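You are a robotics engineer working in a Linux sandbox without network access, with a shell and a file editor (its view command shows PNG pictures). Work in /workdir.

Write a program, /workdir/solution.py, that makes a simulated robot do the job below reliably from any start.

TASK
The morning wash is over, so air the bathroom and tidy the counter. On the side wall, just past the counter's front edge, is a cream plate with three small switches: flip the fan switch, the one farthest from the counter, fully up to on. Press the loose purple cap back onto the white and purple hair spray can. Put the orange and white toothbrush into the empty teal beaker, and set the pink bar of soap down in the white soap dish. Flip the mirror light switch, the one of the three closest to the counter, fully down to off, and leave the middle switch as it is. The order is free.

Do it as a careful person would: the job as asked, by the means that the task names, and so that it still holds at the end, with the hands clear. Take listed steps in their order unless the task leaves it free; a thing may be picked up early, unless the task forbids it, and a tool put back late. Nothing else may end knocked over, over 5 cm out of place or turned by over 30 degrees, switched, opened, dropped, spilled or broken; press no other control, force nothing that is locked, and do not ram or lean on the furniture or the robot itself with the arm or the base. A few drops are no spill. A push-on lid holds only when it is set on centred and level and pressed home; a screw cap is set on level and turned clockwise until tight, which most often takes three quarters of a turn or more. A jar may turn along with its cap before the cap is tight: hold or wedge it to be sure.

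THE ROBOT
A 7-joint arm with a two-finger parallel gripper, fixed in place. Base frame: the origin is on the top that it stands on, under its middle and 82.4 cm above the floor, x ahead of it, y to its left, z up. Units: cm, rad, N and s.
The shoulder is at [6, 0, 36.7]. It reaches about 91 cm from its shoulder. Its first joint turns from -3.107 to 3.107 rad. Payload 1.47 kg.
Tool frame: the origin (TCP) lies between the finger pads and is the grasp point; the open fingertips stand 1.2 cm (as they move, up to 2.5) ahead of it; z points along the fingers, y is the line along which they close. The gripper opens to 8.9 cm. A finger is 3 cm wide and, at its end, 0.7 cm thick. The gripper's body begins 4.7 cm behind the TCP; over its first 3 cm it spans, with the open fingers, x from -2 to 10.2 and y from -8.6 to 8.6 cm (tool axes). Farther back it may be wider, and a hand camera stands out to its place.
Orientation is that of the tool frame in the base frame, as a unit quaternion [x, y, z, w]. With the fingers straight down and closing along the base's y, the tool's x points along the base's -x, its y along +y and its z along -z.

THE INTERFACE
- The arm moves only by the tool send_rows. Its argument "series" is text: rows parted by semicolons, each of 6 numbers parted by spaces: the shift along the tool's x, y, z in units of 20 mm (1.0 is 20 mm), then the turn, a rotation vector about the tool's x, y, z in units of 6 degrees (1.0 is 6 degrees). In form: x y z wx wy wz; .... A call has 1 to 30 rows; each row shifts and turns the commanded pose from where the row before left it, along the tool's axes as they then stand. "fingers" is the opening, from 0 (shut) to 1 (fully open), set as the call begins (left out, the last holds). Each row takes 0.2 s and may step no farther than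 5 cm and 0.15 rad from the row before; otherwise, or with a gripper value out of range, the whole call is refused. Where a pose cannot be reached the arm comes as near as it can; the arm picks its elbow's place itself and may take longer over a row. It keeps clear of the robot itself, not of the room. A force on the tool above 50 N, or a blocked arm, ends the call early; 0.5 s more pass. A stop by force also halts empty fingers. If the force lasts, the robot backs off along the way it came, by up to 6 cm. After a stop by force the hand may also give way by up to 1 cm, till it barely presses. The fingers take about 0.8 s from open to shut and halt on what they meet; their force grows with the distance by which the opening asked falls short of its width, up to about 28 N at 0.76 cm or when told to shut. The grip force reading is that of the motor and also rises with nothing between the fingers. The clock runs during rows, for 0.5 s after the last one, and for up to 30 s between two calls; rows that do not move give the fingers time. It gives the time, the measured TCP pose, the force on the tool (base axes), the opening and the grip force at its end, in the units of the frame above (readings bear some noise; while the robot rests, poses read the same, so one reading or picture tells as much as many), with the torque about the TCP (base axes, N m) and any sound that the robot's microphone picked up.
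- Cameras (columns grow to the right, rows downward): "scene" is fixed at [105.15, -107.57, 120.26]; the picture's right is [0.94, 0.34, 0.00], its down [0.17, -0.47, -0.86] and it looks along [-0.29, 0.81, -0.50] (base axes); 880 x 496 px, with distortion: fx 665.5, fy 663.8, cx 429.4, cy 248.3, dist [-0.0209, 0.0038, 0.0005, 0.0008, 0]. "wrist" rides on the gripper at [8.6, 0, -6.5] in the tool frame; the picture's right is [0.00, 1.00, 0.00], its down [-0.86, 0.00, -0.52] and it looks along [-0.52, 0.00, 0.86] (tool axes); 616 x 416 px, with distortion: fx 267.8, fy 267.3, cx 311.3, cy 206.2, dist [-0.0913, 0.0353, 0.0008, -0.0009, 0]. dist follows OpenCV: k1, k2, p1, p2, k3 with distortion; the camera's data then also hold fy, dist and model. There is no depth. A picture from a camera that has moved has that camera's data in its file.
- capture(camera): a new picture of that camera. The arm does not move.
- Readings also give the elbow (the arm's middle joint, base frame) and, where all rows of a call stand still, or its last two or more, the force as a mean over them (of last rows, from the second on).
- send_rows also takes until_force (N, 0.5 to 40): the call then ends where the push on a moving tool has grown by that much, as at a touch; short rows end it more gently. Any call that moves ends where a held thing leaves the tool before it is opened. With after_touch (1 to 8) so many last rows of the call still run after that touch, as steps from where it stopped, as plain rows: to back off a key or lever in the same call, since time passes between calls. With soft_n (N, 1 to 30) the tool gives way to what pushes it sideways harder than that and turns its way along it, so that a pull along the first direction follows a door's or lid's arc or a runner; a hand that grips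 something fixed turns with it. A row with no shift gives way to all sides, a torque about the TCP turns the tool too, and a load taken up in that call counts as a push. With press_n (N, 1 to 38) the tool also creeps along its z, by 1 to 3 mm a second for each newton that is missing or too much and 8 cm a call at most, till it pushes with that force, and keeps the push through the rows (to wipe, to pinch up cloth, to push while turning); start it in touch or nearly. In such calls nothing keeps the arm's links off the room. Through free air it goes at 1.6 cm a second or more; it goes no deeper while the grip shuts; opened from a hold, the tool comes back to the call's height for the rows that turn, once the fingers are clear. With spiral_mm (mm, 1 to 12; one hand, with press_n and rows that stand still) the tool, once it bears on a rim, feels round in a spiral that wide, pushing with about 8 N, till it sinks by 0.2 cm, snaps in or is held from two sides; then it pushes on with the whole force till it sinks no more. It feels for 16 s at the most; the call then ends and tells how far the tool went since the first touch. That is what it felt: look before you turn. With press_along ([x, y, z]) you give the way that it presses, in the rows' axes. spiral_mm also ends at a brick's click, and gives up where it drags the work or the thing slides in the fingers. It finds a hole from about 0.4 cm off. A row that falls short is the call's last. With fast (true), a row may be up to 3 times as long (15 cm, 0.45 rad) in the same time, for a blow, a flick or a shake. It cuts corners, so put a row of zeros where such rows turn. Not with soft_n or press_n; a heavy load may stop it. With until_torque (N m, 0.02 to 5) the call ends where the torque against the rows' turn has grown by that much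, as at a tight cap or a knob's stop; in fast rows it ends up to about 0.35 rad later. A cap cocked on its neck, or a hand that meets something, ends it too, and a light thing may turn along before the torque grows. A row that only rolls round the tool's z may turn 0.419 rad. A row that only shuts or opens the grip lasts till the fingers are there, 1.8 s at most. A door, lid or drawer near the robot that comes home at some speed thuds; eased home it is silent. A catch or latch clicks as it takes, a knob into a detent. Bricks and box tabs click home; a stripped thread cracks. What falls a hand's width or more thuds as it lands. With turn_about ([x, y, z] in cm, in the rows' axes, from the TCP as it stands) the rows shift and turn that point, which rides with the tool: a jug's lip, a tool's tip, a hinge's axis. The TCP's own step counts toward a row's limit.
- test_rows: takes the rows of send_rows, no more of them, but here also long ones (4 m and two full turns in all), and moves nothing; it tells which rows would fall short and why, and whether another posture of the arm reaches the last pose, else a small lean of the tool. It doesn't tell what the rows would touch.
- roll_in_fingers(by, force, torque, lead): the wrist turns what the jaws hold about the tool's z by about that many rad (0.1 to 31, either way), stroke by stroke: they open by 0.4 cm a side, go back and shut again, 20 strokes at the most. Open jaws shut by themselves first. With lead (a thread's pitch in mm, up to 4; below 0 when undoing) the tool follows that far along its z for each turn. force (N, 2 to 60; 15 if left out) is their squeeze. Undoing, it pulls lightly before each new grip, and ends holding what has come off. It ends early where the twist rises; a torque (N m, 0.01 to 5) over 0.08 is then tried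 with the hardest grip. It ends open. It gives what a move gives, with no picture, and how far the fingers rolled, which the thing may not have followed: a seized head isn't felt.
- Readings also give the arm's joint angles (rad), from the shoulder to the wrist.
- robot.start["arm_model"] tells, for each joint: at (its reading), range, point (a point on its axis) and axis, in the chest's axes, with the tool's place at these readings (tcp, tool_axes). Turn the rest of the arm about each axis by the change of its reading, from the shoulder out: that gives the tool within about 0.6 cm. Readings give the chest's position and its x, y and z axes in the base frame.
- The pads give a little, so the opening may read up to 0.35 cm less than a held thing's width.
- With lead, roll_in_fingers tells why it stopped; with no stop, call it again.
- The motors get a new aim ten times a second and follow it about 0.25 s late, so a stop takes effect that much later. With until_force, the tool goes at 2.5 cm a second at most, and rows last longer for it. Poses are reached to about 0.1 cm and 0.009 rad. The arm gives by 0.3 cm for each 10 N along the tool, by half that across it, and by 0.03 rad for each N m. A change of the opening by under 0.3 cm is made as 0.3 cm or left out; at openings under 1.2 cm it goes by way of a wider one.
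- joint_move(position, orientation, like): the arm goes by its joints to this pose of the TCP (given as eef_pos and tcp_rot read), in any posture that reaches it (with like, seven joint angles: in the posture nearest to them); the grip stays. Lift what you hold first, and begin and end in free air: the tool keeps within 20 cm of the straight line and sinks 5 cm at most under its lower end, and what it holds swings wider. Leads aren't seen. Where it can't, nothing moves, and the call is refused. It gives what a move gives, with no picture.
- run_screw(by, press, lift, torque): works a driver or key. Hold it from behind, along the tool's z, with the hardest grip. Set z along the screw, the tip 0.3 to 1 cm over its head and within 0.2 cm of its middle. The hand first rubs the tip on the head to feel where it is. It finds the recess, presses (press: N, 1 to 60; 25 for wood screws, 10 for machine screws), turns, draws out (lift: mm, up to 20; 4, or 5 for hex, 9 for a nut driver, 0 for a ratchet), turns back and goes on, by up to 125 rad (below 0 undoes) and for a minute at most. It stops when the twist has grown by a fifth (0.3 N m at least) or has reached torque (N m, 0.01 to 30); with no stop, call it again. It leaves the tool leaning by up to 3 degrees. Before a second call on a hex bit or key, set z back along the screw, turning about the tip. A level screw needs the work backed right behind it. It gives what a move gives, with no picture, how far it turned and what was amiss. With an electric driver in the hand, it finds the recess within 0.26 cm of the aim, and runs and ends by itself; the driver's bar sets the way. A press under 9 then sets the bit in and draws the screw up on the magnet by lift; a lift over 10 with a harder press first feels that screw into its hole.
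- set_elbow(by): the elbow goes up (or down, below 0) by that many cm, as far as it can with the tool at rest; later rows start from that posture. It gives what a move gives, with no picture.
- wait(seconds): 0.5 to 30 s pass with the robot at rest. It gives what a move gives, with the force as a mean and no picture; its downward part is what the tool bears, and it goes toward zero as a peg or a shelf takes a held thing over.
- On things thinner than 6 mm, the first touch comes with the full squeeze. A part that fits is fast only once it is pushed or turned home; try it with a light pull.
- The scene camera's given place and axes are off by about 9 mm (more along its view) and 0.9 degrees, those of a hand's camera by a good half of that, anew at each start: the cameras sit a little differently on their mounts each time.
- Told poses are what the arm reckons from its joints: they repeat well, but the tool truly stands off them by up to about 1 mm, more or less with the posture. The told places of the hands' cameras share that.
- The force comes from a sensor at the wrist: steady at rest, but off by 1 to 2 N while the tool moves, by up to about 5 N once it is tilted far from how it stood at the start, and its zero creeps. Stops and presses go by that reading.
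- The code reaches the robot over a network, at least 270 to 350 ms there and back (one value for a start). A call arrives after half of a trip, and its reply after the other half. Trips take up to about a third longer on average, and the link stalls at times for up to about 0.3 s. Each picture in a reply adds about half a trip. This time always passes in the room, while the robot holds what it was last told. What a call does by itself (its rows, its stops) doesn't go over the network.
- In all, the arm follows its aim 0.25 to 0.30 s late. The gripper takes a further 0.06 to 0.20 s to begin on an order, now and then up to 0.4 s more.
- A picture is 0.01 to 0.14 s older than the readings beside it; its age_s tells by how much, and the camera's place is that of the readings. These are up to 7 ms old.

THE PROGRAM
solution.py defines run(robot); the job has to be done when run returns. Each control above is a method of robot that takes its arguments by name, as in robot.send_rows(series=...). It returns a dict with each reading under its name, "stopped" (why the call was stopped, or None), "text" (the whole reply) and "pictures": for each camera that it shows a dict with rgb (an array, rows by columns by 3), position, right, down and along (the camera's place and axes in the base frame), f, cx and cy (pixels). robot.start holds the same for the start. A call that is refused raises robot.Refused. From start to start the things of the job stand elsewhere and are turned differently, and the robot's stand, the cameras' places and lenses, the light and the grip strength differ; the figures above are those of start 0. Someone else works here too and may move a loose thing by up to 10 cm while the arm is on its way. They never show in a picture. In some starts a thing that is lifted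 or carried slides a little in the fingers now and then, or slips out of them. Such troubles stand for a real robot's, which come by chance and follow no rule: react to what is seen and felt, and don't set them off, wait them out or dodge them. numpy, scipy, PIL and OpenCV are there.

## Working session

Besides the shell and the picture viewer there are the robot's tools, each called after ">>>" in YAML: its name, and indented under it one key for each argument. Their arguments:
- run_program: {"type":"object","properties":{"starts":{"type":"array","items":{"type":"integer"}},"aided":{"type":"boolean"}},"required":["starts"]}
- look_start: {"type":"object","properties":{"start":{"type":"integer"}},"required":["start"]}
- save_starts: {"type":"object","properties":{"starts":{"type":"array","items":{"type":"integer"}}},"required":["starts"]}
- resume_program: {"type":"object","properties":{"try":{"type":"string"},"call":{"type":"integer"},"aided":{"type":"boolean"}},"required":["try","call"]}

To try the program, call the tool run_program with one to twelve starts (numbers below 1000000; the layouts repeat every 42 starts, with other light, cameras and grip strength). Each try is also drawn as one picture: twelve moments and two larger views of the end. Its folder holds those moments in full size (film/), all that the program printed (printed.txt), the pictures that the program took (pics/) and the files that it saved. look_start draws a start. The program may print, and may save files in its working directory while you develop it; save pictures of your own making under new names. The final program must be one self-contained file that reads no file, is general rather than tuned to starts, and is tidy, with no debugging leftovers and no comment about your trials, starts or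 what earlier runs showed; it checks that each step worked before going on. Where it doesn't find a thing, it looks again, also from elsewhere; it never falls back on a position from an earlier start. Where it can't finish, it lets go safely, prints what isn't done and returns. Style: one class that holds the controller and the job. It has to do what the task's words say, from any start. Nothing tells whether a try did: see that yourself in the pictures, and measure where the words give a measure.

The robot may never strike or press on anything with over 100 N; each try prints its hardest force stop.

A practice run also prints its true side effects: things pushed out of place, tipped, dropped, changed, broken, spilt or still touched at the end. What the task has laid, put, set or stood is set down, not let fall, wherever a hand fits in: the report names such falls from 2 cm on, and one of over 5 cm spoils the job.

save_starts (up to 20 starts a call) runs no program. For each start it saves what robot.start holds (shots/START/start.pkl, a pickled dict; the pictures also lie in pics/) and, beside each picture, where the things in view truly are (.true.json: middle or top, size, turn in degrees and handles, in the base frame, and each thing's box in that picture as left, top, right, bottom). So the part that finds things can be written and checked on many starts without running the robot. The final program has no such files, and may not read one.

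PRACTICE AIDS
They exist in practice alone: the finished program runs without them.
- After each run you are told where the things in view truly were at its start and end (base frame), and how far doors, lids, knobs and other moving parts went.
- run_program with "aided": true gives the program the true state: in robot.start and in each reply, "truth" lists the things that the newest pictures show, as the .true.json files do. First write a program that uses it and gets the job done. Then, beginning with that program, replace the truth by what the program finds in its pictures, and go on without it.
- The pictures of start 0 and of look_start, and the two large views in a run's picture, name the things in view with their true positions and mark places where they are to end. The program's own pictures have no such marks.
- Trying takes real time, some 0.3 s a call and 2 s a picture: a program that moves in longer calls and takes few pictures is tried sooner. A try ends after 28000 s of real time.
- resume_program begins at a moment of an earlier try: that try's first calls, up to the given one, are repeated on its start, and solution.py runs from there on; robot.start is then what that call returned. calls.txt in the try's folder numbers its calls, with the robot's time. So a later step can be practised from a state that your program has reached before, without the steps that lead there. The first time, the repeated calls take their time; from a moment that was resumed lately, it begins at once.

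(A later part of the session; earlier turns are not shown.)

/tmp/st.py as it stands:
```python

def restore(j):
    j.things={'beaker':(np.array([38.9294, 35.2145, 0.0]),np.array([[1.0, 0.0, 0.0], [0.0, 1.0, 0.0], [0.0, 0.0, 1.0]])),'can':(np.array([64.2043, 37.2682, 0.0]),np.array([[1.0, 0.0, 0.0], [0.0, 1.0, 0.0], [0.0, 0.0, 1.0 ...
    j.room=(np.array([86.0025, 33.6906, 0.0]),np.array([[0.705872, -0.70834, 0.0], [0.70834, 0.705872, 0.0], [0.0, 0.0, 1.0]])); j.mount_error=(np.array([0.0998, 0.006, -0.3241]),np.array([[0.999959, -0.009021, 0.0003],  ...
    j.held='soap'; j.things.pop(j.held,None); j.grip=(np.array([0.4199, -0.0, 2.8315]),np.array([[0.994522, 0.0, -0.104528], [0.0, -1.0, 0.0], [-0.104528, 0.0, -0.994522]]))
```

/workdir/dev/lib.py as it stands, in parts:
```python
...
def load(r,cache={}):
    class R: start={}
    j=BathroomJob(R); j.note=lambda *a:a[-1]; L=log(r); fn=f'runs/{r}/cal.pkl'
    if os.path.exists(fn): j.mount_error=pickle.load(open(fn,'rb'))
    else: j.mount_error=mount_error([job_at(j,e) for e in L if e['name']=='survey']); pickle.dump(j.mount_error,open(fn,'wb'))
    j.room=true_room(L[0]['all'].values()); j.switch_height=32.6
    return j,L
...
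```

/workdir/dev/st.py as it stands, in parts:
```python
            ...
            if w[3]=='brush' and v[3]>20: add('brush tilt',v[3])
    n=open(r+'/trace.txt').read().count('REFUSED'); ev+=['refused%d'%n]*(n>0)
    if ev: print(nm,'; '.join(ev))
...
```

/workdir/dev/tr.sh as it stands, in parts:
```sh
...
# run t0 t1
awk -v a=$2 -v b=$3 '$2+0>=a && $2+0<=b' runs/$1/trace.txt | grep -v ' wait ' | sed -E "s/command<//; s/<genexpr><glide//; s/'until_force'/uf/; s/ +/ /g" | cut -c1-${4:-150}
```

>>> run_program:
  starts: [24,28,36,37,38,39,40,41,1008,1014,1018,1019]
  aided: true

```text
start 24: the program ran to its end; ended at 449 s after 244 calls; force stops 0; side effects: none; picture: runs/040_start24/film.png
truly, at the start (base frame, cm): fan switch middle [84.9, 33.1, 32.0], turned to -26.0 degrees (shut -26.0, open 26.0); hair spray can middle [45.7, 40.6, 7.7], turned 17.0 degrees; toothbrush middle [58.2, 40.2, 0.8], turned 64.0 degrees; tooth beaker middle [37.8, 47.4, 5.0], turned 79.0 degrees; bar of soap middle [38.0, 21.7, 1.5], turned 99.0 degrees; soap dish middle [25.5, 31.1, 1.2], turned 45.0 degrees; mirror light switch middle [78.4, 39.6, 33.2], turned to 26.0 degrees (shut -26.0, open 26.0)
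truly, at the end (base frame, cm): fan switch middle [84.9, 33.1, 33.2], turned to 26.0 degrees (shut -26.0, open 26.0); hair spray can middle [45.6, 40.5, 7.7], turned 17.0 degrees; toothbrush middle [35.8, 45.8, 8.6], turned -143.0 degrees; tooth beaker middle [37.9, 47.5, 5.0], turned 79.0 degrees; bar of soap middle [25.7, 31.2, 2.4], turned 45.0 degrees; soap dish middle [25.5, 31.1, 1.2], turned 45.0 degrees; mirror light switch middle [78.4, 39.6, 32.0], turned to -26.0 degrees (shut -26.0, open 26.0); lid middle [45.6, 40.5, 14.4], turned 35.0 degrees; hairbrush middle [16.9, 37.5, 2.0], turned 49.0 degrees; hair dryer middle [4.2, 49.0, 2.6], turned -9.0 degrees; hair dryer plug middle [43.8, 72.1, 19.6], turned -45.0 degrees; hair dryer cord middle [24.4, 64.7, 1.8]; dryer nozzle middle [3.4, 36.9, 2.8], turned -9.0 degrees; hair dryer switch middle [3.0, 51.9, 2.3], slid to -0.0 (shut 0.0, open 3.0); top right drawer middle [37.5, 48.7, -15.2], slid to 0.0 (shut 0.0, open 42.0); toothbrush head middle [10.8, 79.7, 20.4], turned 45.0 degrees
truly, parts that move: fan switch turns from -26 (shut) to 26 (open) degrees: -26 at the start, -26 to 26 on the way, 26 at the end; mirror light switch turns from -26 (shut) to 26 (open) degrees: 26 at the start, -26 to 26 on the way, -26 at the end; ceiling light switch turns from -26 (shut) to 26 (open) degrees: 26 at the start, 26 to 26 on the way, 26 at the end; top right drawer slides from 0 (shut) to 420 (open) mm: 0 at the start, 0 to 0 on the way, 0 at the end; right cupboard door turns from 0 (shut) to 105 (open) degrees: 0 at the start, 0 to 0 on the way, 0 at the end; hair dryer switch slides from 0 (shut) to 30 (open) mm: -0 at the start, -0 to -0 on the way, -0 at the end; toothbrush button slides from 0 (shut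) to 2 (open) mm: -0 at the start, -0 to -0 on the way, -0 at the end; middle right drawer slides from 0 (shut) to 420 (open) mm: 0 at the start, 0 to 0 on the way, 0 at the end
The job is done.

start 28: the program ran to its end; ended at 466 s after 257 calls; force stops 0; side effects: none; picture: runs/040_start28/film.png
truly, at the start (base frame, cm): fan switch middle [88.4, 29.6, 32.0], turned to -26.0 degrees (shut -26.0, open 26.0); hair spray can middle [64.1, 37.3, 7.7], turned 131.0 degrees; toothbrush middle [51.2, 36.8, 0.8], turned 119.0 degrees; tooth beaker middle [39.0, 35.2, 5.0], turned -72.0 degrees; bar of soap middle [28.9, 10.2, 1.5], turned -166.0 degrees; soap dish middle [29.0, 27.6, 1.2], turned 45.0 degrees; mirror light switch middle [81.9, 36.1, 33.2], turned to 26.0 degrees (shut -26.0, open 26.0)
truly, at the end (base frame, cm): fan switch middle [88.4, 29.6, 33.2], turned to 26.0 degrees (shut -26.0, open 26.0); hair spray can middle [64.2, 37.2, 7.7], turned 131.0 degrees; toothbrush middle [37.4, 34.4, 9.0], turned -159.0 degrees; tooth beaker middle [39.0, 35.2, 5.0], turned -72.0 degrees; bar of soap middle [29.1, 27.6, 2.4], turned 44.0 degrees; soap dish middle [29.0, 27.6, 1.2], turned 45.0 degrees; mirror light switch middle [81.9, 36.1, 32.0], turned to -26.0 degrees (shut -26.0, open 26.0); hairbrush middle [20.4, 34.0, 2.0], turned 49.0 degrees; lid middle [64.2, 37.2, 14.4], turned 26.0 degrees; hair dryer middle [7.8, 45.4, 2.6], turned -9.0 degrees; dryer nozzle middle [6.9, 33.4, 2.8], turned -9.0 degrees; hair dryer cord middle [27.9, 61.2, 1.8]; hair dryer plug middle [47.4, 68.6, 19.6], turned -45.0 degrees; top right drawer middle [41.0, 45.2, -15.2], slid to 0.0 (shut 0.0, open 42.0); hair dryer switch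 middle [6.5, 48.4, 2.3], slid to -0.0 (shut 0.0, open 3.0)
truly, parts that move: fan switch turns from -26 (shut) to 26 (open) degrees: -26 at the start, -26 to 26 on the way, 26 at the end; mirror light switch turns from -26 (shut) to 26 (open) degrees: 26 at the start, -26 to 26 on the way, -26 at the end; hair dryer switch slides from 0 (shut) to 30 (open) mm: -0 at the start, -0 to -0 on the way, -0 at the end; ceiling light switch turns from -26 (shut) to 26 (open) degrees: 26 at the start, 26 to 26 on the way, 26 at the end; top right drawer slides from 0 (shut) to 420 (open) mm: 0 at the start, 0 to 0 on the way, 0 at the end; right cupboard door turns from 0 (shut) to 105 (open) degrees: 0 at the start, 0 to 0 on the way, 0 at the end; middle right drawer slides from 0 (shut) to 420 (open) mm: 0 at the start, 0 to 0 on the way, 0 at the end
174 SETBACK the soap is no longer where it was
The job is done.

start 36: the program ran to its end; ended at 618 s after 328 calls; force stops 0; side effects: none; picture: runs/040_start36/film.png
truly, at the start (base frame, cm): fan switch middle [93.4, -36.6, 32.0], turned to -26.0 degrees (shut -26.0, open 26.0); hair spray can middle [86.7, -10.5, 7.7], turned -32.0 degrees; toothbrush middle [68.3, -9.6, 0.8], turned 18.0 degrees; tooth beaker middle [70.0, 4.0, 5.0], turned -134.0 degrees; bar of soap middle [25.2, -4.2, 1.5], turned -153.0 degrees; soap dish middle [42.8, -2.9, 1.2], turned 50.0 degrees; mirror light switch middle [93.4, -27.4, 33.2], turned to 26.0 degrees (shut -26.0, open 26.0)
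truly, at the end (base frame, cm): fan switch middle [93.4, -36.6, 33.2], turned to 25.5 degrees (shut -26.0, open 26.0); hair spray can middle [86.2, -10.5, 7.7], turned -32.0 degrees; toothbrush middle [71.7, 4.6, 9.0], turned 20.0 degrees; tooth beaker middle [70.0, 4.0, 5.0], turned -135.0 degrees; bar of soap middle [42.7, -2.8, 2.5], turned -130.0 degrees; soap dish middle [42.8, -2.9, 1.2], turned 50.0 degrees; mirror light switch middle [93.4, -27.4, 32.0], turned to -25.9 degrees (shut -26.0, open 26.0); lid middle [86.2, -10.5, 14.4], turned 11.0 degrees; hairbrush middle [48.5, 14.6, 2.0], turned 4.0 degrees; hair dryer plug middle [92.0, 20.0, 19.6], turned -90.0 degrees; hair dryer cord middle [73.0, 28.5, 1.8]; hair dryer middle [47.6, 31.6, 2.6], turned -54.0 degrees; dryer nozzle middle [38.5, 23.7, 2.8], turned -54.0 degrees; top right drawer middle [70.9, 7.9, -15.2], slid to 0.0 (shut 0.0, open 42.0); hair dryer switch middle [48.8, 34.6, 2.3], slid to -0.0 (shut 0.0, open 3.0)
truly, parts that move: fan switch turns from -26 (shut) to 26 (open) degrees: -26 at the start, -26 to 26 on the way, 25.5 at the end; mirror light switch turns from -26 (shut) to 26 (open) degrees: 26 at the start, -25.9 to 26 on the way, -25.9 at the end; hair dryer switch slides from 0 (shut) to 30 (open) mm: -0 at the start, -0 to -0 on the way, -0 at the end; ceiling light switch turns from -26 (shut) to 26 (open) degrees: 26 at the start, 26 to 26 on the way, 26 at the end; top right drawer slides from 0 (shut) to 420 (open) mm: 0 at the start, 0 to 0 on the way, 0 at the end; shampoo bottle flip lid turns from 0 (shut) to 150 (open) degrees: -0 at the start, -0 to -0 on the way, -0 at the end; right cupboard door turns from 0 (shut) to 105 (open) degrees: 0 at the start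, 0 to 0 on the way, 0 at the end; middle right drawer slides from 0 (shut) to 420 (open) mm: 0 at the start, 0 to 0 on the way, 0 at the end
200 SETBACK the soap is no longer where it was
514 again the brush slipped out of the fingers
514 SETBACK the brush slipped out of the fingers
The job is done.

start 37: the program ran to its end; ended at 499 s after 274 calls; force stops 0; side effects: none; picture: runs/040_start37/film.png
truly, at the start (base frame, cm): fan switch middle [92.0, 40.2, 32.0], turned to -26.0 degrees (shut -26.0, open 26.0); hair spray can middle [63.6, 58.5, 7.7], turned 8.0 degrees; toothbrush middle [65.1, 45.3, 0.8], turned -132.0 degrees; tooth beaker middle [43.3, 56.0, 5.0], turned 104.0 degrees; bar of soap middle [24.5, 14.6, 1.5], turned 72.0 degrees; soap dish middle [32.5, 38.2, 1.2], turned 45.0 degrees; mirror light switch middle [85.5, 46.7, 33.2], turned to 26.0 degrees (shut -26.0, open 26.0)
truly, at the end (base frame, cm): fan switch middle [92.0, 40.2, 33.2], turned to 25.6 degrees (shut -26.0, open 26.0); hair spray can middle [63.6, 58.4, 7.7], turned 8.0 degrees; toothbrush middle [41.9, 57.2, 9.0], turned 140.0 degrees; tooth beaker middle [43.3, 56.0, 5.0], turned 104.0 degrees; bar of soap middle [32.6, 38.1, 2.5], turned 44.0 degrees; soap dish middle [32.5, 38.2, 1.2], turned 45.0 degrees; mirror light switch middle [85.5, 46.7, 32.0], turned to -26.0 degrees (shut -26.0, open 26.0); hairbrush middle [24.0, 44.6, 2.0], turned 49.0 degrees; lid middle [63.6, 58.4, 14.4], turned 25.0 degrees; hair dryer cord middle [31.5, 71.8, 1.8]; hair dryer middle [11.3, 56.0, 2.6], turned -9.0 degrees; hair dryer plug middle [50.9, 79.2, 19.6], turned -45.0 degrees; hair dryer switch middle [10.1, 59.0, 2.3], slid to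 -0.0 (shut 0.0, open 3.0); dryer nozzle middle [10.4, 44.0, 2.8], turned -9.0 degrees; toothbrush head middle [17.9, 86.8, 20.4], turned 45.0 degrees; top right drawer middle [44.6, 55.8, -15.2], slid to 0.0 (shut 0.0, open 42.0)
truly, parts that move: fan switch turns from -26 (shut) to 26 (open) degrees: -26 at the start, -26 to 25.8 on the way, 25.6 at the end; mirror light switch turns from -26 (shut) to 26 (open) degrees: 26 at the start, -26 to 26 on the way, -26 at the end; hair dryer switch slides from 0 (shut) to 30 (open) mm: -0 at the start, -0 to -0 on the way, -0 at the end; ceiling light switch turns from -26 (shut) to 26 (open) degrees: 26 at the start, 26 to 26 on the way, 26 at the end; right cupboard door turns from 0 (shut) to 105 (open) degrees: 0 at the start, 0 to 0 on the way, 0 at the end; top right drawer slides from 0 (shut) to 420 (open) mm: 0 at the start, 0 to 0 on the way, 0 at the end; middle right drawer slides from 0 (shut) to 420 (open) mm: 0 at the start, 0 to 0 on the way, 0 at the end; toothbrush button slides from 0 (shut) to 2 (open) mm: -0 at the start, -0 to -0 on the way, -0 at the end
The job is done.

start 38: the program ran to its end; ended at 441 s after 239 calls; force stops 0; side effects: none; picture: runs/040_start38/film.png
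truly, at the start (base frame, cm): fan switch middle [93.4, -36.6, 32.0], turned to -26.0 degrees (shut -26.0, open 26.0); hair spray can middle [70.0, -0.9, 7.7], turned -2.0 degrees; toothbrush middle [61.7, -11.1, 0.8], turned 155.0 degrees; tooth beaker middle [60.7, 3.5, 5.0], turned -44.0 degrees; bar of soap middle [27.6, -6.2, 1.5], turned 123.0 degrees; soap dish middle [43.1, -8.0, 1.2], turned -69.0 degrees; mirror light switch middle [93.4, -27.4, 33.2], turned to 26.0 degrees (shut -26.0, open 26.0); refill cap middle [35.0, 38.5, 18.9], turned -6.0 degrees
truly, at the end (base frame, cm): fan switch middle [93.4, -36.6, 33.2], turned to 26.0 degrees (shut -26.0, open 26.0); hair spray can middle [69.7, -0.9, 7.7], turned -2.0 degrees; toothbrush middle [60.7, 1.7, 9.0], turned -88.0 degrees; tooth beaker middle [60.7, 3.5, 5.0], turned -44.0 degrees; bar of soap middle [43.1, -8.1, 2.5], turned 111.0 degrees; soap dish middle [43.1, -8.0, 1.2], turned -69.0 degrees; mirror light switch middle [93.4, -27.4, 32.0], turned to -25.9 degrees (shut -26.0, open 26.0); lid middle [69.7, -0.9, 14.4], turned 0.0 degrees; hairbrush middle [48.5, 14.6, 2.0], turned 4.0 degrees; hair dryer middle [47.6, 31.6, 2.6], turned -54.0 degrees; dryer nozzle middle [38.5, 23.7, 2.8], turned -54.0 degrees; hair dryer plug middle [92.0, 20.0, 19.6], turned -90.0 degrees; hair dryer cord middle [73.0, 28.5, 1.8]; hair dryer switch middle [48.8, 34.6, 2.3], slid to -0.0 (shut 0.0, open 3.0); top right drawer middle [70.9, 7.9, -15.2], slid to 0.0 (shut 0.0, open 42.0)
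truly, parts that move: fan switch turns from -26 (shut) to 26 (open) degrees: -26 at the start, -26 to 26 on the way, 26 at the end; mirror light switch turns from -26 (shut) to 26 (open) degrees: 26 at the start, -25.9 to 26 on the way, -25.9 at the end; hair dryer switch slides from 0 (shut) to 30 (open) mm: -0 at the start, -0 to -0 on the way, -0 at the end; ceiling light switch turns from -26 (shut) to 26 (open) degrees: 26 at the start, 26 to 26 on the way, 26 at the end; top right drawer slides from 0 (shut) to 420 (open) mm: 0 at the start, 0 to 0 on the way, 0 at the end; right cupboard door turns from 0 (shut) to 105 (open) degrees: 0 at the start, 0 to 0 on the way, 0 at the end; toothbrush button slides from 0 (shut) to 2 (open) mm: -0 at the start, -0 to -0 on the way, -0 at the end; middle right drawer slides from 0 (shut) to 420 (open) mm: 0 at the start, 0 to 0 on the way, 0 at the end
The job is done.

start 39: the program ran to its end; ended at 557 s after 293 calls; force stops 0; side effects: none; picture: runs/040_start39/film.png
truly, at the start (base frame, cm): fan switch middle [29.6, -88.4, 32.0], turned to -26.0 degrees (shut -26.0, open 26.0); hair spray can middle [38.8, -63.6, 7.7], turned -104.0 degrees; toothbrush middle [36.1, -46.4, 0.8], turned -82.0 degrees; tooth beaker middle [51.8, -59.4, 5.0], turned 111.0 degrees; bar of soap middle [9.5, -18.0, 1.5], turned -103.0 degrees; soap dish middle [20.0, -26.7, 1.2], turned -161.0 degrees; mirror light switch middle [36.1, -81.9, 33.2], turned to 26.0 degrees (shut -26.0, open 26.0)
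truly, at the end (base frame, cm): fan switch middle [29.6, -88.4, 33.2], turned to 26.0 degrees (shut -26.0, open 26.0); hair spray can middle [38.7, -63.6, 7.7], turned -104.0 degrees; toothbrush middle [53.3, -60.7, 9.3], turned -36.0 degrees; tooth beaker middle [51.8, -59.4, 5.0], turned 111.0 degrees; bar of soap middle [19.9, -27.0, 2.4], turned -161.0 degrees; soap dish middle [20.0, -26.7, 1.2], turned -161.0 degrees; mirror light switch middle [36.1, -81.9, 32.0], turned to -26.0 degrees (shut -26.0, open 26.0); lid middle [38.7, -63.6, 14.4], turned -82.0 degrees; hair dryer plug middle [68.6, -47.3, 19.6], turned -135.0 degrees; ceiling light switch middle [32.8, -85.2, 33.2], turned to 26.0 degrees (shut -26.0, open 26.0); hair dryer cord middle [61.2, -27.9, 1.8]; hairbrush middle [34.0, -20.4, 2.0], turned -41.0 degrees; top right drawer middle [45.2, -41.0, -15.2], slid to 0.0 (shut 0.0, open 42.0); toothbrush charger plug middle [82.7, -33.2, 19.6], turned -135.0 degrees
truly, parts that move: fan switch turns from -26 (shut) to 26 (open) degrees: -26 at the start, -26 to 26 on the way, 26 at the end; mirror light switch turns from -26 (shut) to 26 (open) degrees: 26 at the start, -26 to 26 on the way, -26 at the end; hair dryer switch slides from 0 (shut) to 30 (open) mm: -0 at the start, -0 to -0 on the way, -0 at the end; ceiling light switch turns from -26 (shut) to 26 (open) degrees: 26 at the start, 26 to 26 on the way, 26 at the end; top right drawer slides from 0 (shut) to 420 (open) mm: 0 at the start, 0 to 0 on the way, 0 at the end; shampoo bottle flip lid turns from 0 (shut) to 150 (open) degrees: -0 at the start, -0 to -0 on the way, -0 at the end; right cupboard door turns from 0 (shut) to 105 (open) degrees: 0 at the start, 0 to 0 on the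 way, 0 at the end; middle right drawer slides from 0 (shut) to 420 (open) mm: 0 at the start, 0 to 0 on the way, 0 at the end
180 SETBACK the soap is no longer where it was
The job is done.

start 40: the program ran to its end; ended at 567 s after 311 calls; force stops 0; side effects: none; picture: runs/040_start40/film.png
truly, at the start (base frame, cm): fan switch middle [92.0, 40.2, 32.0], turned to -26.0 degrees (shut -26.0, open 26.0); hair spray can middle [67.0, 56.8, 7.7], turned 9.0 degrees; toothbrush middle [59.9, 43.6, 0.8], turned -145.0 degrees; tooth beaker middle [42.7, 57.3, 5.0], turned 71.0 degrees; bar of soap middle [13.9, 24.2, 1.5], turned -5.0 degrees; soap dish middle [40.5, 32.2, 1.2], turned 170.0 degrees; mirror light switch middle [85.5, 46.7, 33.2], turned to 26.0 degrees (shut -26.0, open 26.0)
truly, at the end (base frame, cm): fan switch middle [92.0, 40.2, 33.2], turned to 25.9 degrees (shut -26.0, open 26.0); hair spray can middle [67.1, 56.7, 7.7], turned 9.0 degrees; toothbrush middle [41.1, 58.2, 9.0], turned 145.0 degrees; tooth beaker middle [42.7, 57.3, 5.0], turned 71.0 degrees; bar of soap middle [40.5, 32.0, 2.5], turned -10.0 degrees; soap dish middle [40.5, 32.2, 1.2], turned 170.0 degrees; mirror light switch middle [85.5, 46.7, 32.0], turned to -26.0 degrees (shut -26.0, open 26.0); hairbrush middle [24.0, 44.6, 2.0], turned 49.0 degrees; hair dryer plug middle [50.9, 79.2, 19.6], turned -45.0 degrees; hair dryer cord middle [31.5, 71.8, 1.8]; lid middle [67.1, 56.7, 14.4], turned 16.0 degrees; hair dryer middle [11.3, 56.0, 2.6], turned -9.0 degrees; hair dryer switch middle [10.1, 59.0, 2.3], slid to -0.0 (shut 0.0, open 3.0); dryer nozzle middle [10.4, 44.0, 2.8], turned -9.0 degrees; top right drawer middle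 [44.6, 55.8, -15.2], slid to 0.0 (shut 0.0, open 42.0); toothbrush head middle [17.9, 86.8, 20.4], turned 45.0 degrees
truly, parts that move: fan switch turns from -26 (shut) to 26 (open) degrees: -26 at the start, -26 to 25.9 on the way, 25.9 at the end; mirror light switch turns from -26 (shut) to 26 (open) degrees: 26 at the start, -26 to 26 on the way, -26 at the end; ceiling light switch turns from -26 (shut) to 26 (open) degrees: 26 at the start, 26 to 26 on the way, 26 at the end; shampoo bottle flip lid turns from 0 (shut) to 150 (open) degrees: -0 at the start, -0 to -0 on the way, -0 at the end; right cupboard door turns from 0 (shut) to 105 (open) degrees: 0 at the start, 0 to 0 on the way, 0 at the end; top right drawer slides from 0 (shut) to 420 (open) mm: 0 at the start, 0 to 0 on the way, 0 at the end; hair dryer switch slides from 0 (shut) to 30 (open) mm: -0 at the start, -0 to -0 on the way, -0 at the end; middle right drawer slides from 0 (shut) to 420 (open) mm: 0 at the start, 0 to 0 on the way, 0 at the end
The job is done.

start 41: the program ran to its end; ended at 678 s after 409 calls; force stops 0; side effects: none; picture: runs/040_start41/film.png
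truly, at the start (base frame, cm): fan switch middle [88.4, 36.6, 32.0], turned to -26.0 degrees (shut -26.0, open 26.0); hair spray can middle [55.0, 56.8, 7.7], turned -30.0 degrees; toothbrush middle [54.4, 42.8, 0.8], turned 64.0 degrees; tooth beaker middle [42.0, 45.0, 5.0], turned 115.0 degrees; bar of soap middle [20.4, 17.3, 1.5], turned 75.0 degrees; soap dish middle [35.4, 24.0, 1.2], turned 6.0 degrees; mirror light switch middle [81.9, 43.1, 33.2], turned to 26.0 degrees (shut -26.0, open 26.0)
truly, at the end (base frame, cm): fan switch middle [88.4, 36.6, 33.2], turned to 26.0 degrees (shut -26.0, open 26.0); hair spray can middle [55.0, 56.8, 7.7], turned -30.0 degrees; toothbrush middle [58.3, 59.1, 0.8], turned 111.0 degrees; tooth beaker middle [42.0, 45.0, 5.0], turned 115.0 degrees; bar of soap middle [35.6, 23.8, 2.5], turned 6.0 degrees; soap dish middle [35.4, 24.0, 1.2], turned 6.0 degrees; mirror light switch middle [81.9, 43.1, 32.0], turned to -25.9 degrees (shut -26.0, open 26.0); hairbrush middle [20.4, 41.1, 2.0], turned 49.0 degrees; dryer nozzle middle [6.9, 40.4, 2.8], turned -9.0 degrees; lid middle [44.6, 49.8, 2.4], turned -110.0 degrees; hair dryer middle [7.8, 52.5, 2.6], turned -9.0 degrees; refill cap middle [-6.0, 48.4, 18.9], turned 39.0 degrees; comb middle [-6.0, 30.1, 0.2], turned 38.0 degrees
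truly, parts that move: fan switch turns from -26 (shut) to 26 (open) degrees: -26 at the start, -26 to 26 on the way, 26 at the end; mirror light switch turns from -26 (shut) to 26 (open) degrees: 26 at the start, -25.9 to 26 on the way, -25.9 at the end; ceiling light switch turns from -26 (shut) to 26 (open) degrees: 26 at the start, 26 to 26 on the way, 26 at the end; hair dryer switch slides from 0 (shut) to 30 (open) mm: -0 at the start, -0 to -0 on the way, -0 at the end; right cupboard door turns from 0 (shut) to 105 (open) degrees: 0 at the start, 0 to 0 on the way, 0 at the end; top right drawer slides from 0 (shut) to 420 (open) mm: 0 at the start, 0 to 0 on the way, 0 at the end; middle right drawer slides from 0 (shut) to 420 (open) mm: 0 at the start, 0 to 0 on the way, 0 at the end
332 again the cap slipped out of the fingers
332 SETBACK the cap slipped out of the fingers
369 SETBACK the cap is not to be seen
Not done: the cap is not on the can: the cap is not to be seen.
Not done: the toothbrush is not in the beaker: the hand has no room to bring the brush to the beaker.

start 1008: the program ran to its end; ended at 419 s after 231 calls; force stops 0; side effects: none; picture: runs/040_start1008/film.png
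truly, at the start (base frame, cm): fan switch middle [92.0, 40.2, 32.0], turned to -26.0 degrees (shut -26.0, open 26.0); hair spray can middle [55.7, 42.7, 7.7], turned -50.0 degrees; toothbrush middle [41.1, 31.0, 0.8], turned 63.0 degrees; tooth beaker middle [65.1, 61.3, 5.0], turned -33.0 degrees; bar of soap middle [20.3, 23.1, 1.5], turned 139.0 degrees; soap dish middle [32.5, 38.2, 1.2], turned 45.0 degrees; mirror light switch middle [85.5, 46.7, 33.2], turned to 26.0 degrees (shut -26.0, open 26.0)
truly, at the end (base frame, cm): fan switch middle [92.0, 40.2, 33.2], turned to 26.0 degrees (shut -26.0, open 26.0); hair spray can middle [55.9, 42.8, 7.7], turned -50.0 degrees; toothbrush middle [67.3, 61.7, 9.5], turned 24.0 degrees; tooth beaker middle [65.1, 61.2, 5.0], turned -33.0 degrees; bar of soap middle [32.5, 38.3, 2.5], turned -135.0 degrees; soap dish middle [32.5, 38.2, 1.2], turned 45.0 degrees; mirror light switch middle [85.5, 46.7, 32.0], turned to -26.0 degrees (shut -26.0, open 26.0); lid middle [55.9, 42.8, 14.4], turned 26.0 degrees; hair dryer plug middle [50.9, 79.2, 19.6], turned -45.0 degrees; ceiling light switch middle [88.7, 43.4, 33.2], turned to 26.0 degrees (shut -26.0, open 26.0); hair dryer cord middle [31.5, 71.8, 1.8]; hairbrush middle [24.0, 44.6, 2.0], turned 49.0 degrees
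truly, parts that move: fan switch turns from -26 (shut) to 26 (open) degrees: -26 at the start, -26 to 26 on the way, 26 at the end; mirror light switch turns from -26 (shut) to 26 (open) degrees: 26 at the start, -26 to 26 on the way, -26 at the end; ceiling light switch turns from -26 (shut) to 26 (open) degrees: 26 at the start, 26 to 26 on the way, 26 at the end; hair dryer switch slides from 0 (shut) to 30 (open) mm: -0 at the start, -0 to -0 on the way, -0 at the end
The job is done.

start 1014: the program ran to its end; ended at 537 s after 301 calls; force stops 0; side effects: none; picture: runs/040_start1014/film.png
truly, at the start (base frame, cm): fan switch middle [81.3, 29.6, 32.0], turned to -26.0 degrees (shut -26.0, open 26.0); hair spray can middle [42.4, 60.5, 7.7], turned 134.0 degrees; toothbrush middle [29.2, 24.5, 0.8], turned -139.0 degrees; tooth beaker middle [41.4, 36.6, 5.0], turned -156.0 degrees; bar of soap middle [45.5, 26.3, 1.5], turned 40.0 degrees; soap dish middle [21.9, 27.6, 1.2], turned 45.0 degrees; mirror light switch middle [74.8, 36.1, 33.2], turned to 26.0 degrees (shut -26.0, open 26.0)
truly, at the end (base frame, cm): fan switch middle [81.3, 29.6, 33.2], turned to 26.0 degrees (shut -26.0, open 26.0); hair spray can middle [42.5, 60.2, 7.7], turned 134.0 degrees; toothbrush middle [42.9, 37.7, 9.0], turned 41.0 degrees; tooth beaker middle [41.4, 36.6, 5.0], turned -156.0 degrees; bar of soap middle [22.2, 27.6, 2.5], turned 45.0 degrees; soap dish middle [21.9, 27.6, 1.2], turned 45.0 degrees; mirror light switch middle [74.8, 36.1, 32.0], turned to -26.0 degrees (shut -26.0, open 26.0); lid middle [42.5, 60.2, 14.4], turned 114.0 degrees; hairbrush middle [13.3, 34.0, 2.0], turned 49.0 degrees; hair dryer plug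 middle [40.3, 68.6, 19.6], turned -45.0 degrees; hair dryer cord middle [20.9, 61.2, 1.8]; hair dryer middle [0.7, 45.4, 2.6], turned -9.0 degrees; top right drawer middle [34.0, 45.2, -15.2], slid to 0.0 (shut 0.0, open 42.0); ceiling light switch middle [78.1, 32.8, 33.2], turned to 26.0 degrees (shut -26.0, open 26.0); dryer nozzle middle [-0.2, 33.4, 2.8], turned -9.0 degrees
truly, parts that move: fan switch turns from -26 (shut) to 26 (open) degrees: -26 at the start, -26 to 26 on the way, 26 at the end; mirror light switch turns from -26 (shut) to 26 (open) degrees: 26 at the start, -26 to 26 on the way, -26 at the end; ceiling light switch turns from -26 (shut) to 26 (open) degrees: 26 at the start, 26 to 26 on the way, 26 at the end; top right drawer slides from 0 (shut) to 420 (open) mm: 0 at the start, 0 to 0 on the way, 0 at the end; middle right drawer slides from 0 (shut) to 420 (open) mm: 0 at the start, 0 to 0 on the way, 0 at the end; hair dryer switch slides from 0 (shut) to 30 (open) mm: -0 at the start, -0 to -0 on the way, -0 at the end
175 SETBACK the soap is no longer where it was
The job is done.

start 1018: the program ran to its end; ended at 524 s after 287 calls; force stops 0; side effects: none; picture: runs/040_start1018/film.png
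truly, at the start (base frame, cm): fan switch middle [84.9, 26.0, 32.0], turned to -26.0 degrees (shut -26.0, open 26.0); hair spray can middle [49.0, 55.8, 7.7], turned -49.0 degrees; toothbrush middle [59.8, 37.0, 0.8], turned -145.0 degrees; tooth beaker middle [35.9, 41.4, 5.0], turned 77.0 degrees; bar of soap middle [19.7, -2.9, 1.5], turned 104.0 degrees; soap dish middle [39.5, 20.4, 1.2], turned -60.0 degrees; mirror light switch middle [78.4, 32.5, 33.2], turned to 26.0 degrees (shut -26.0, open 26.0)
truly, at the end (base frame, cm): fan switch middle [84.9, 26.0, 33.2], turned to 26.0 degrees (shut -26.0, open 26.0); hair spray can middle [48.8, 55.6, 7.7], turned -49.0 degrees; toothbrush middle [33.4, 41.4, 9.7], turned -173.0 degrees; tooth beaker middle [35.9, 41.4, 5.0], turned 77.0 degrees; bar of soap middle [39.5, 20.3, 2.5], turned -61.0 degrees; soap dish middle [39.5, 20.4, 1.2], turned -60.0 degrees; mirror light switch middle [78.4, 32.5, 32.0], turned to -26.0 degrees (shut -26.0, open 26.0); hairbrush middle [16.9, 30.5, 2.0], turned 49.0 degrees; lid middle [48.8, 55.6, 14.4], turned -46.0 degrees; hair dryer middle [4.2, 41.9, 2.6], turned -9.0 degrees; hair dryer cord middle [24.4, 57.6, 1.8]; hair dryer plug middle [43.8, 65.0, 19.6], turned -45.0 degrees; dryer nozzle middle [3.4, 29.8, 2.8], turned -9.0 degrees; hair dryer switch middle [3.0, 44.9, 2.3], slid to -0.0 (shut 0.0, open 3.0); top right drawer middle [37.5, 41.6, -15.2], slid to 0.0 (shut 0.0, open 42.0); refill cap middle [-9.5, 37.8, 18.9], turned 39.0 degrees
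truly, parts that move: fan switch turns from -26 (shut) to 26 (open) degrees: -26 at the start, -26 to 26 on the way, 26 at the end; mirror light switch turns from -26 (shut) to 26 (open) degrees: 26 at the start, -26 to 26 on the way, -26 at the end; hair dryer switch slides from 0 (shut) to 30 (open) mm: -0 at the start, -0 to -0 on the way, -0 at the end; ceiling light switch turns from -26 (shut) to 26 (open) degrees: 26 at the start, 26 to 26 on the way, 26 at the end; top right drawer slides from 0 (shut) to 420 (open) mm: 0 at the start, 0 to 0 on the way, 0 at the end; right cupboard door turns from 0 (shut) to 105 (open) degrees: 0 at the start, 0 to 0 on the way, 0 at the end; left cupboard door turns from 0 (shut) to 105 (open) degrees: 0 at the start, 0 to 0 on the way, 0 at the end; middle right drawer slides from 0 (shut) to 420 (open) mm: 0 at the start, 0 to 0 on the way, 0 at the end
The job is done.

start 1019: the program ran to its end; ended at 514 s after 269 calls; force stops 0; side effects: none; picture: runs/040_start1019/film.png
truly, at the start (base frame, cm): fan switch middle [92.0, 40.2, 32.0], turned to -26.0 degrees (shut -26.0, open 26.0); hair spray can middle [58.9, 59.3, 7.7], turned 108.0 degrees; toothbrush middle [49.8, 35.2, 0.8], turned 92.0 degrees; tooth beaker middle [54.7, 49.1, 5.0], turned 57.0 degrees; bar of soap middle [16.1, 19.4, 1.5], turned -37.0 degrees; soap dish middle [29.1, 24.9, 1.2], turned -58.0 degrees; mirror light switch middle [85.5, 46.7, 33.2], turned to 26.0 degrees (shut -26.0, open 26.0)
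truly, at the end (base frame, cm): fan switch middle [92.0, 40.2, 33.2], turned to 26.0 degrees (shut -26.0, open 26.0); hair spray can middle [58.9, 59.1, 7.7], turned 109.0 degrees; toothbrush middle [55.9, 50.5, 9.0], turned 57.0 degrees; tooth beaker middle [54.7, 49.1, 5.0], turned 57.0 degrees; bar of soap middle [29.2, 24.9, 2.5], turned 123.0 degrees; soap dish middle [29.1, 24.9, 1.2], turned -58.0 degrees; mirror light switch middle [85.5, 46.7, 32.0], turned to -26.0 degrees (shut -26.0, open 26.0); lid middle [58.9, 59.1, 14.4], turned 75.0 degrees; hair dryer plug middle [50.9, 79.2, 19.6], turned -45.0 degrees; hairbrush middle [24.0, 44.6, 2.0], turned 49.0 degrees; ceiling light switch middle [88.7, 43.4, 33.2], turned to 26.0 degrees (shut -26.0, open 26.0); hair dryer cord middle [31.5, 71.8, 1.8]; top right drawer middle [44.6, 55.8, -15.2], slid to 0.0 (shut 0.0, open 42.0); hair dryer middle [11.3, 56.0, 2.6], turned -9.0 degrees
truly, parts that move: fan switch turns from -26 (shut) to 26 (open) degrees: -26 at the start, -26 to 26 on the way, 26 at the end; mirror light switch turns from -26 (shut) to 26 (open) degrees: 26 at the start, -26 to 26 on the way, -26 at the end; hair dryer switch slides from 0 (shut) to 30 (open) mm: -0 at the start, -0 to -0 on the way, -0 at the end; ceiling light switch turns from -26 (shut) to 26 (open) degrees: 26 at the start, 26 to 26 on the way, 26 at the end; right cupboard door turns from 0 (shut) to 105 (open) degrees: 0 at the start, 0 to 0 on the way, 0 at the end; left cupboard door turns from 0 (shut) to 105 (open) degrees: 0 at the start, 0 to 0 on the way, 0 at the end; top right drawer slides from 0 (shut) to 420 (open) mm: 0 at the start, 0 to 0 on the way, 0 at the end; middle right drawer slides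 from 0 (shut) to 420 (open) mm: 0 at the start, 0 to 0 on the way, 0 at the end
The job is done.
```

```bash
cd /workdir; python3 dev/st.py 040 | cut -c1-700 | head -14; python3 - <<'E'
import pickle,glob
for n in('029','033','034','040'):
    o=[]
    for r in sorted(glob.glob(f'/workdir/runs/{n}_*')):
        L=pickle.load(open(r+'/log.pkl','rb')); E=[e for e in L if e['held']=='soap']
        if E: o.append('%s:%d>%d'%(r.split('start')[1],E[-1]['all']['bar of soap']['tilt'],L[-1]['all']['bar of soap']['tilt']))
    print(n,*o)
E
grep -v "look \|T err" runs/040_start41/notes.txt | awk '$1>290' | cut -c1-130 | grep -v " pic " | head -70
```

```text
1008 248 TILT soap 11
1014 175 MOVED soap 9@5; 175 the soap is no longer where it was; 275 TILT soap 11; lay_down:brush
1018 push:soap; 230 MOVED soap 9@26; 330 TILT soap 11; refused1
1019 push:soap; 219 MOVED soap 10@24; 314 TILT soap 11
28 174 MOVED soap 9@5; 174 the soap is no longer where it was
36 200 MOVED soap 6@5; 200 the soap is no longer where it was; 306 TILT soap 11; lay_down:cap; 514 the brush slipped out of the fingers; 514 the brush slipped out of the fingers
37 247 TILT soap 11; lay_down:cap
38 258 TILT soap 11
39 push:soap; 180 MOVED soap 7@10; 180 the soap is no longer where it was; push:soap; 260 MOVED soap 11@29
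40 push:soap; 226 MOVED soap 11@24; 315 TILT soap 11; lay_down:cap
41 push:soap; 203 MOVED soap 8@25; 294 TILT soap 11; 332 the cap slipped out of the fingers; 332 the cap slipped out of the fingers; 342 MOVED cap 9@23; 342 TILT cap 90; 369 the cap is not to be seen; 400 the cap is not to be seen; 434 the cap is not to be seen; 467 the cap is not to be seen; 499 the cap is not to be seen; 577 the brush slipped out of the fingers; 577 the brush slipped out of the fingers; 581 MOVED brush 17@24; 584 the hand has no room to bring the brush to th; 584 the hand has no room to bring the brush to th; 584 the hand has no room to bring the brush to th; 584 the hand has no room to bring the brush to th; 584 the hand has no room to bring the brush to th; 584 the cap i
brush tilt n11: 61.00(36) 61.00 .. 62.00 .. 75.00 119.00(24) | cost n58: 0.00(28) 0.01 .. 1.20 .. inf inf(41) | down brush n1: 0.13(1014) 0.13 .. 0.13 .. 0.13 0.13(1014) | down cap n3: 0.01(37) 0.03 .. 0.03 .. 0.03 0.04(40) | err beaker n12: 0.03(28) 0.04 .. 0.10 .. 0.21 0.30(40) | err brush n12: 0.02(39) 0.07 .. 0.11 .. 0.27 0.28(40) | err can n12: 0.02(41) 0.06 .. 0.18 .. 0.27 0.28(40) | err cap n12: 0.09(36) 0.11 .. 0.20 .. 0.42 0.50(40) | err dish n12: 0.03(28) 0.04 .. 0.13 .. 0.20 0.22(1018) | err soap n12: 0.03(1008) 0.05 .. 0.13 .. 0.24 0.24(40) | found n12: 6.00(1008) 6.00 .. 6.00 .. 6.00 6.00(41) | gap brush n14: 0.92(1014) 0.92 .. 0.97 .. 1.25 1.48(1014) | gap cap n15: 4.52(36) 4.5
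029 12:3>0 14:5>0 17:1>0 21:1>0 26:11>11 32:1>0 4:1>0 57:4>0
033 1:1>0 13:0>0 16:0>0 18:1>0 19:3>0 2:5>0 20:1>0 3:2>0 5:1>0 7:4>0 8:1>0 9:0>0
034 22:4>0 23:1>0 25:4>0 27:1>0 28:1>0 29:1>0 30:1>0 31:3>0 33:3>0 34:1>0 35:1>0
040 1008:2>11 1014:1>11 1018:1>11 1019:1>11 24:0>0 28:3>0 36:1>11 37:1>11 38:1>11 39:1>0 40:3>11 41:5>11
294 T MOVED soap [ 0.  -0.1 -3.8] tilt 11 tcp [-0.95 -0.44 18.99]
294 in dish 0.75 1.0 [0.03 0.25 0.9 ]
294 plan cap put_home cap 0.48
327 gap 4.6
332 again the cap slipped out of the fingers
332 SETBACK the cap slipped out of the fingers
342 T MOVED cap [-2.8 -8.9  0.3] tilt 90 tcp [-0.2  -6.05 21.93]
342 search cap 12.3 0 0
342 search cap 0.0 0 0
345 search cap 12.3 0 0
345 search cap 0.0 0 0
349 search cap 12.3 0.37 1.0
349 search cap 0.0 0.59 0.9
354 search cap 12.3 0.27 1.0
354 search cap 0.0 0.45 0.94
358 search cap 12.3 0 0
358 search cap 0.0 0 0
362 search cap 12.3 0 0
362 search cap 0.0 0 0
369 search cap 12.3 0 0
369 search cap 0.0 0 0
369 SETBACK the cap is not to be seen
374 search cap 12.3 0 0
374 search cap 0.0 0 0
377 search cap 12.3 0 0
377 search cap 0.0 0 0
380 search cap 12.3 0.3 1.0
380 search cap 0.0 0.63 0.9
384 search cap 12.3 0.28 1.0
384 search cap 0.0 0.45 1.0
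388 search cap 12.3 0 0
388 search cap 0.0 0 0
393 search cap 12.3 0 0
393 search cap 0.0 0 0
400 search cap 12.3 0 0
400 search cap 0.0 0 0
400 SETBACK the cap is not to be seen
404 search cap 12.3 0 0
404 search cap 0.0 0 0
408 search cap 12.3 0 0
408 search cap 0.0 0 0
413 search cap 12.3 0.3 1.0
413 search cap 0.0 0.62 0.9
418 search cap 12.3 0.29 1.0
418 search cap 0.0 0.46 0.93
422 search cap 12.3 0 0
422 search cap 0.0 0 0
427 search cap 12.3 0 0
427 search cap 0.0 0 0
434 search cap 12.3 0 0
434 search cap 0.0 0 0
434 SETBACK the cap is not to be seen
439 search cap 12.3 0 0
439 search cap 0.0 0 0
443 search cap 12.3 0 0
443 search cap 0.0 0 0
447 search cap 12.3 0.31 1.0
447 search cap 0.0 0.62 0.9
452 search cap 12.3 0.28 1.0
452 search cap 0.0 0.45 1.0
457 search cap 12.3 0 0
457 search cap 0.0 0 0
461 search cap 12.3 0 0
461 search cap 0.0 0 0
467 search cap 12.3 0 0
467 search cap 0.0 0 0
467 SETBACK the cap is not to be seen
472 search cap 12.3 0 0
472 search cap 0.0 0 0
475 search cap 12.3 0 0
```

View /workdir/runs/040_start41/film.png

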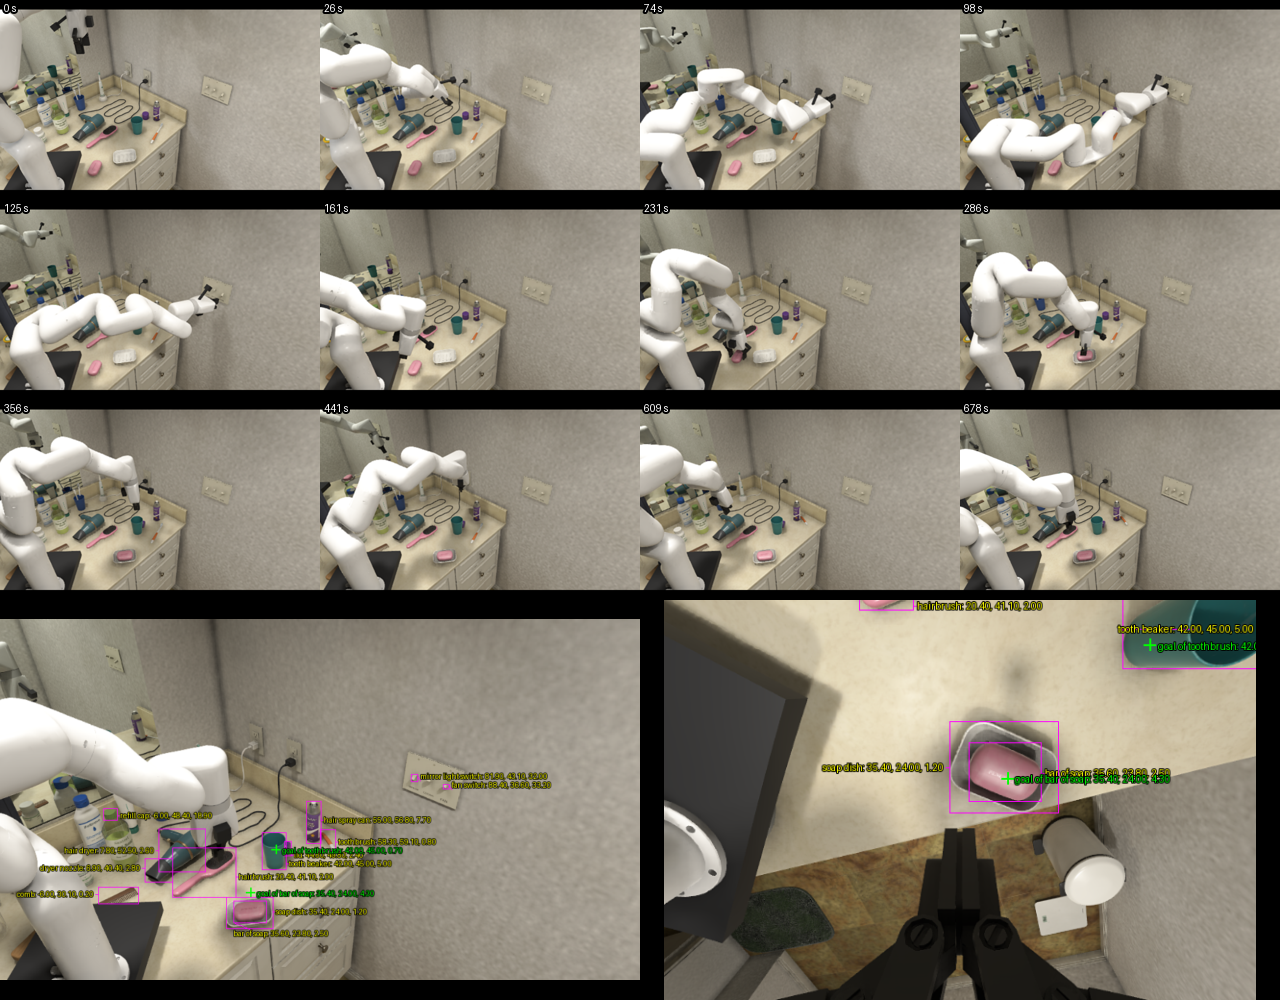

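```bash
cd /workdir; grep -H -iE "left the|leaves|slip|no longer (held|in)" runs/0[2-4]*/trace.txt | sed -E 's/q\[[^]]*\]//; s/command<//; s/<genexpr><glide//; s/runs\///; s/trace.txt//; s/ +/ /g' | cut -c1-170; grep -h -B1 -A1 "slipped" runs/0[2-4]*/notes.txt | grep -c SETBACK; grep -H "slipped" runs/0[2-4]*/notes.txt runs/0[2-4]*/printed.txt| grep SETBACK | cut -c6-90 | sort -u -t/ -k1,1; ls -d runs/02[3-9]* | wc -l
```

```text
020_start4/:259 407 glide<run<<module> send p[47.7 -6.46 4.57] F[0.2 0.1 0.1] g0.00 stopped in row 4: the held thing left the tool; the commanded pose is 
021_start4/:166 256 glide<run<<module> send p[47.63 -6.09 4.1 ] F[ 0.2 -0.2 -0.4] g0.00 stopped in row 3: the held thing left the tool; the commanded pose is 
021_start4/:191 293 glide<run<<module> send p[47.92 -5.93 4.37] F[-0.1 -0.1 -0.4] g0.00 stopped in row 4: the held thing left the tool; the commanded pose is 
021_start4/:397 612 glide<run<<module> send p[47.72 -6.81 4.46] F[ 0.2 0.1 -0.2] g0.00 stopped in row 4: the held thing left the tool; the commanded pose is 
023_start11/:184 336 send {'until_force': 15} p[17.68 13.75 6.21] F[ 0.1 0. -0.1] g2.88 stopped in row 6: the held thing left the tool; the commanded pose is 
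024_start10/:113 201 send p[22.8 6.01 12.64] F[-0.2 -0.6 0. ] g2.76 stopped in row 5: the held thing left the tool; the commanded pose is 
027_start6/:21 36 send p[40.27 51.65 12.62] F[0.3 0. 0. ] g0.55 stopped in row 4: the held thing left the tool; the commanded pose is 
029_start14/:234 448 send p[58.11 47.65 16.14] F[-0.2 0.1 0.7] g0.00 stopped in row 8: the held thing left the tool; the commanded pose is 
033_start7/:249 479 send p[50.88 36.43 17.02] F[-0.4 0.3 -1.2] g0.00 stopped in row 8: the held thing left the tool; the commanded pose is 
034_start23/:246 434 send p[50.17 42.46 11.9 ] F[-0.1 -0.1 0.4] g0.00 stopped in row 5: the held thing left the tool; the commanded pose is 
034_start31/:236 434 send p[50.12 -6.22 21.36] F[-0.4 -0.6 -0.6] g0.00 stopped in row 11: the held thing left the tool; the commanded pose is
040_start36/:269 514 send p[73.15 -8.02 18.18] F[-0.2 -0.3 0.1] g0.00 stopped in row 9: the held thing left the tool; the commanded pose is 
040_start41/:180 332 send p[47.21 58.56 14.04] F[0. 0.2 0. ] g0.00 stopped in row 5: the held thing left the tool; the commanded pose is 
040_start41/:339 577 send p[56.17 46.37 21.59] F[ 0. -0.2 0. ] g0.00 stopped in row 11: the held thing left the tool; the commanded pose is
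9
023_start11/notes.txt:336 SETBACK the soap slipped out of the fingers
024_start10/notes.txt:201 SETBACK the soap slipped out of the fingers
029_start14/notes.txt:448 SETBACK the brush slipped out of the fingers
033_start7/notes.txt:479 SETBACK the brush slipped out of the fingers
034_start23/notes.txt:434 SETBACK the brush slipped out of the fingers
034_start31/notes.txt:434 SETBACK the brush slipped out of the fingers
040_start36/notes.txt:514 SETBACK the brush slipped out of the fingers
040_start41/notes.txt:332 SETBACK the cap slipped out of the fingers
32
```

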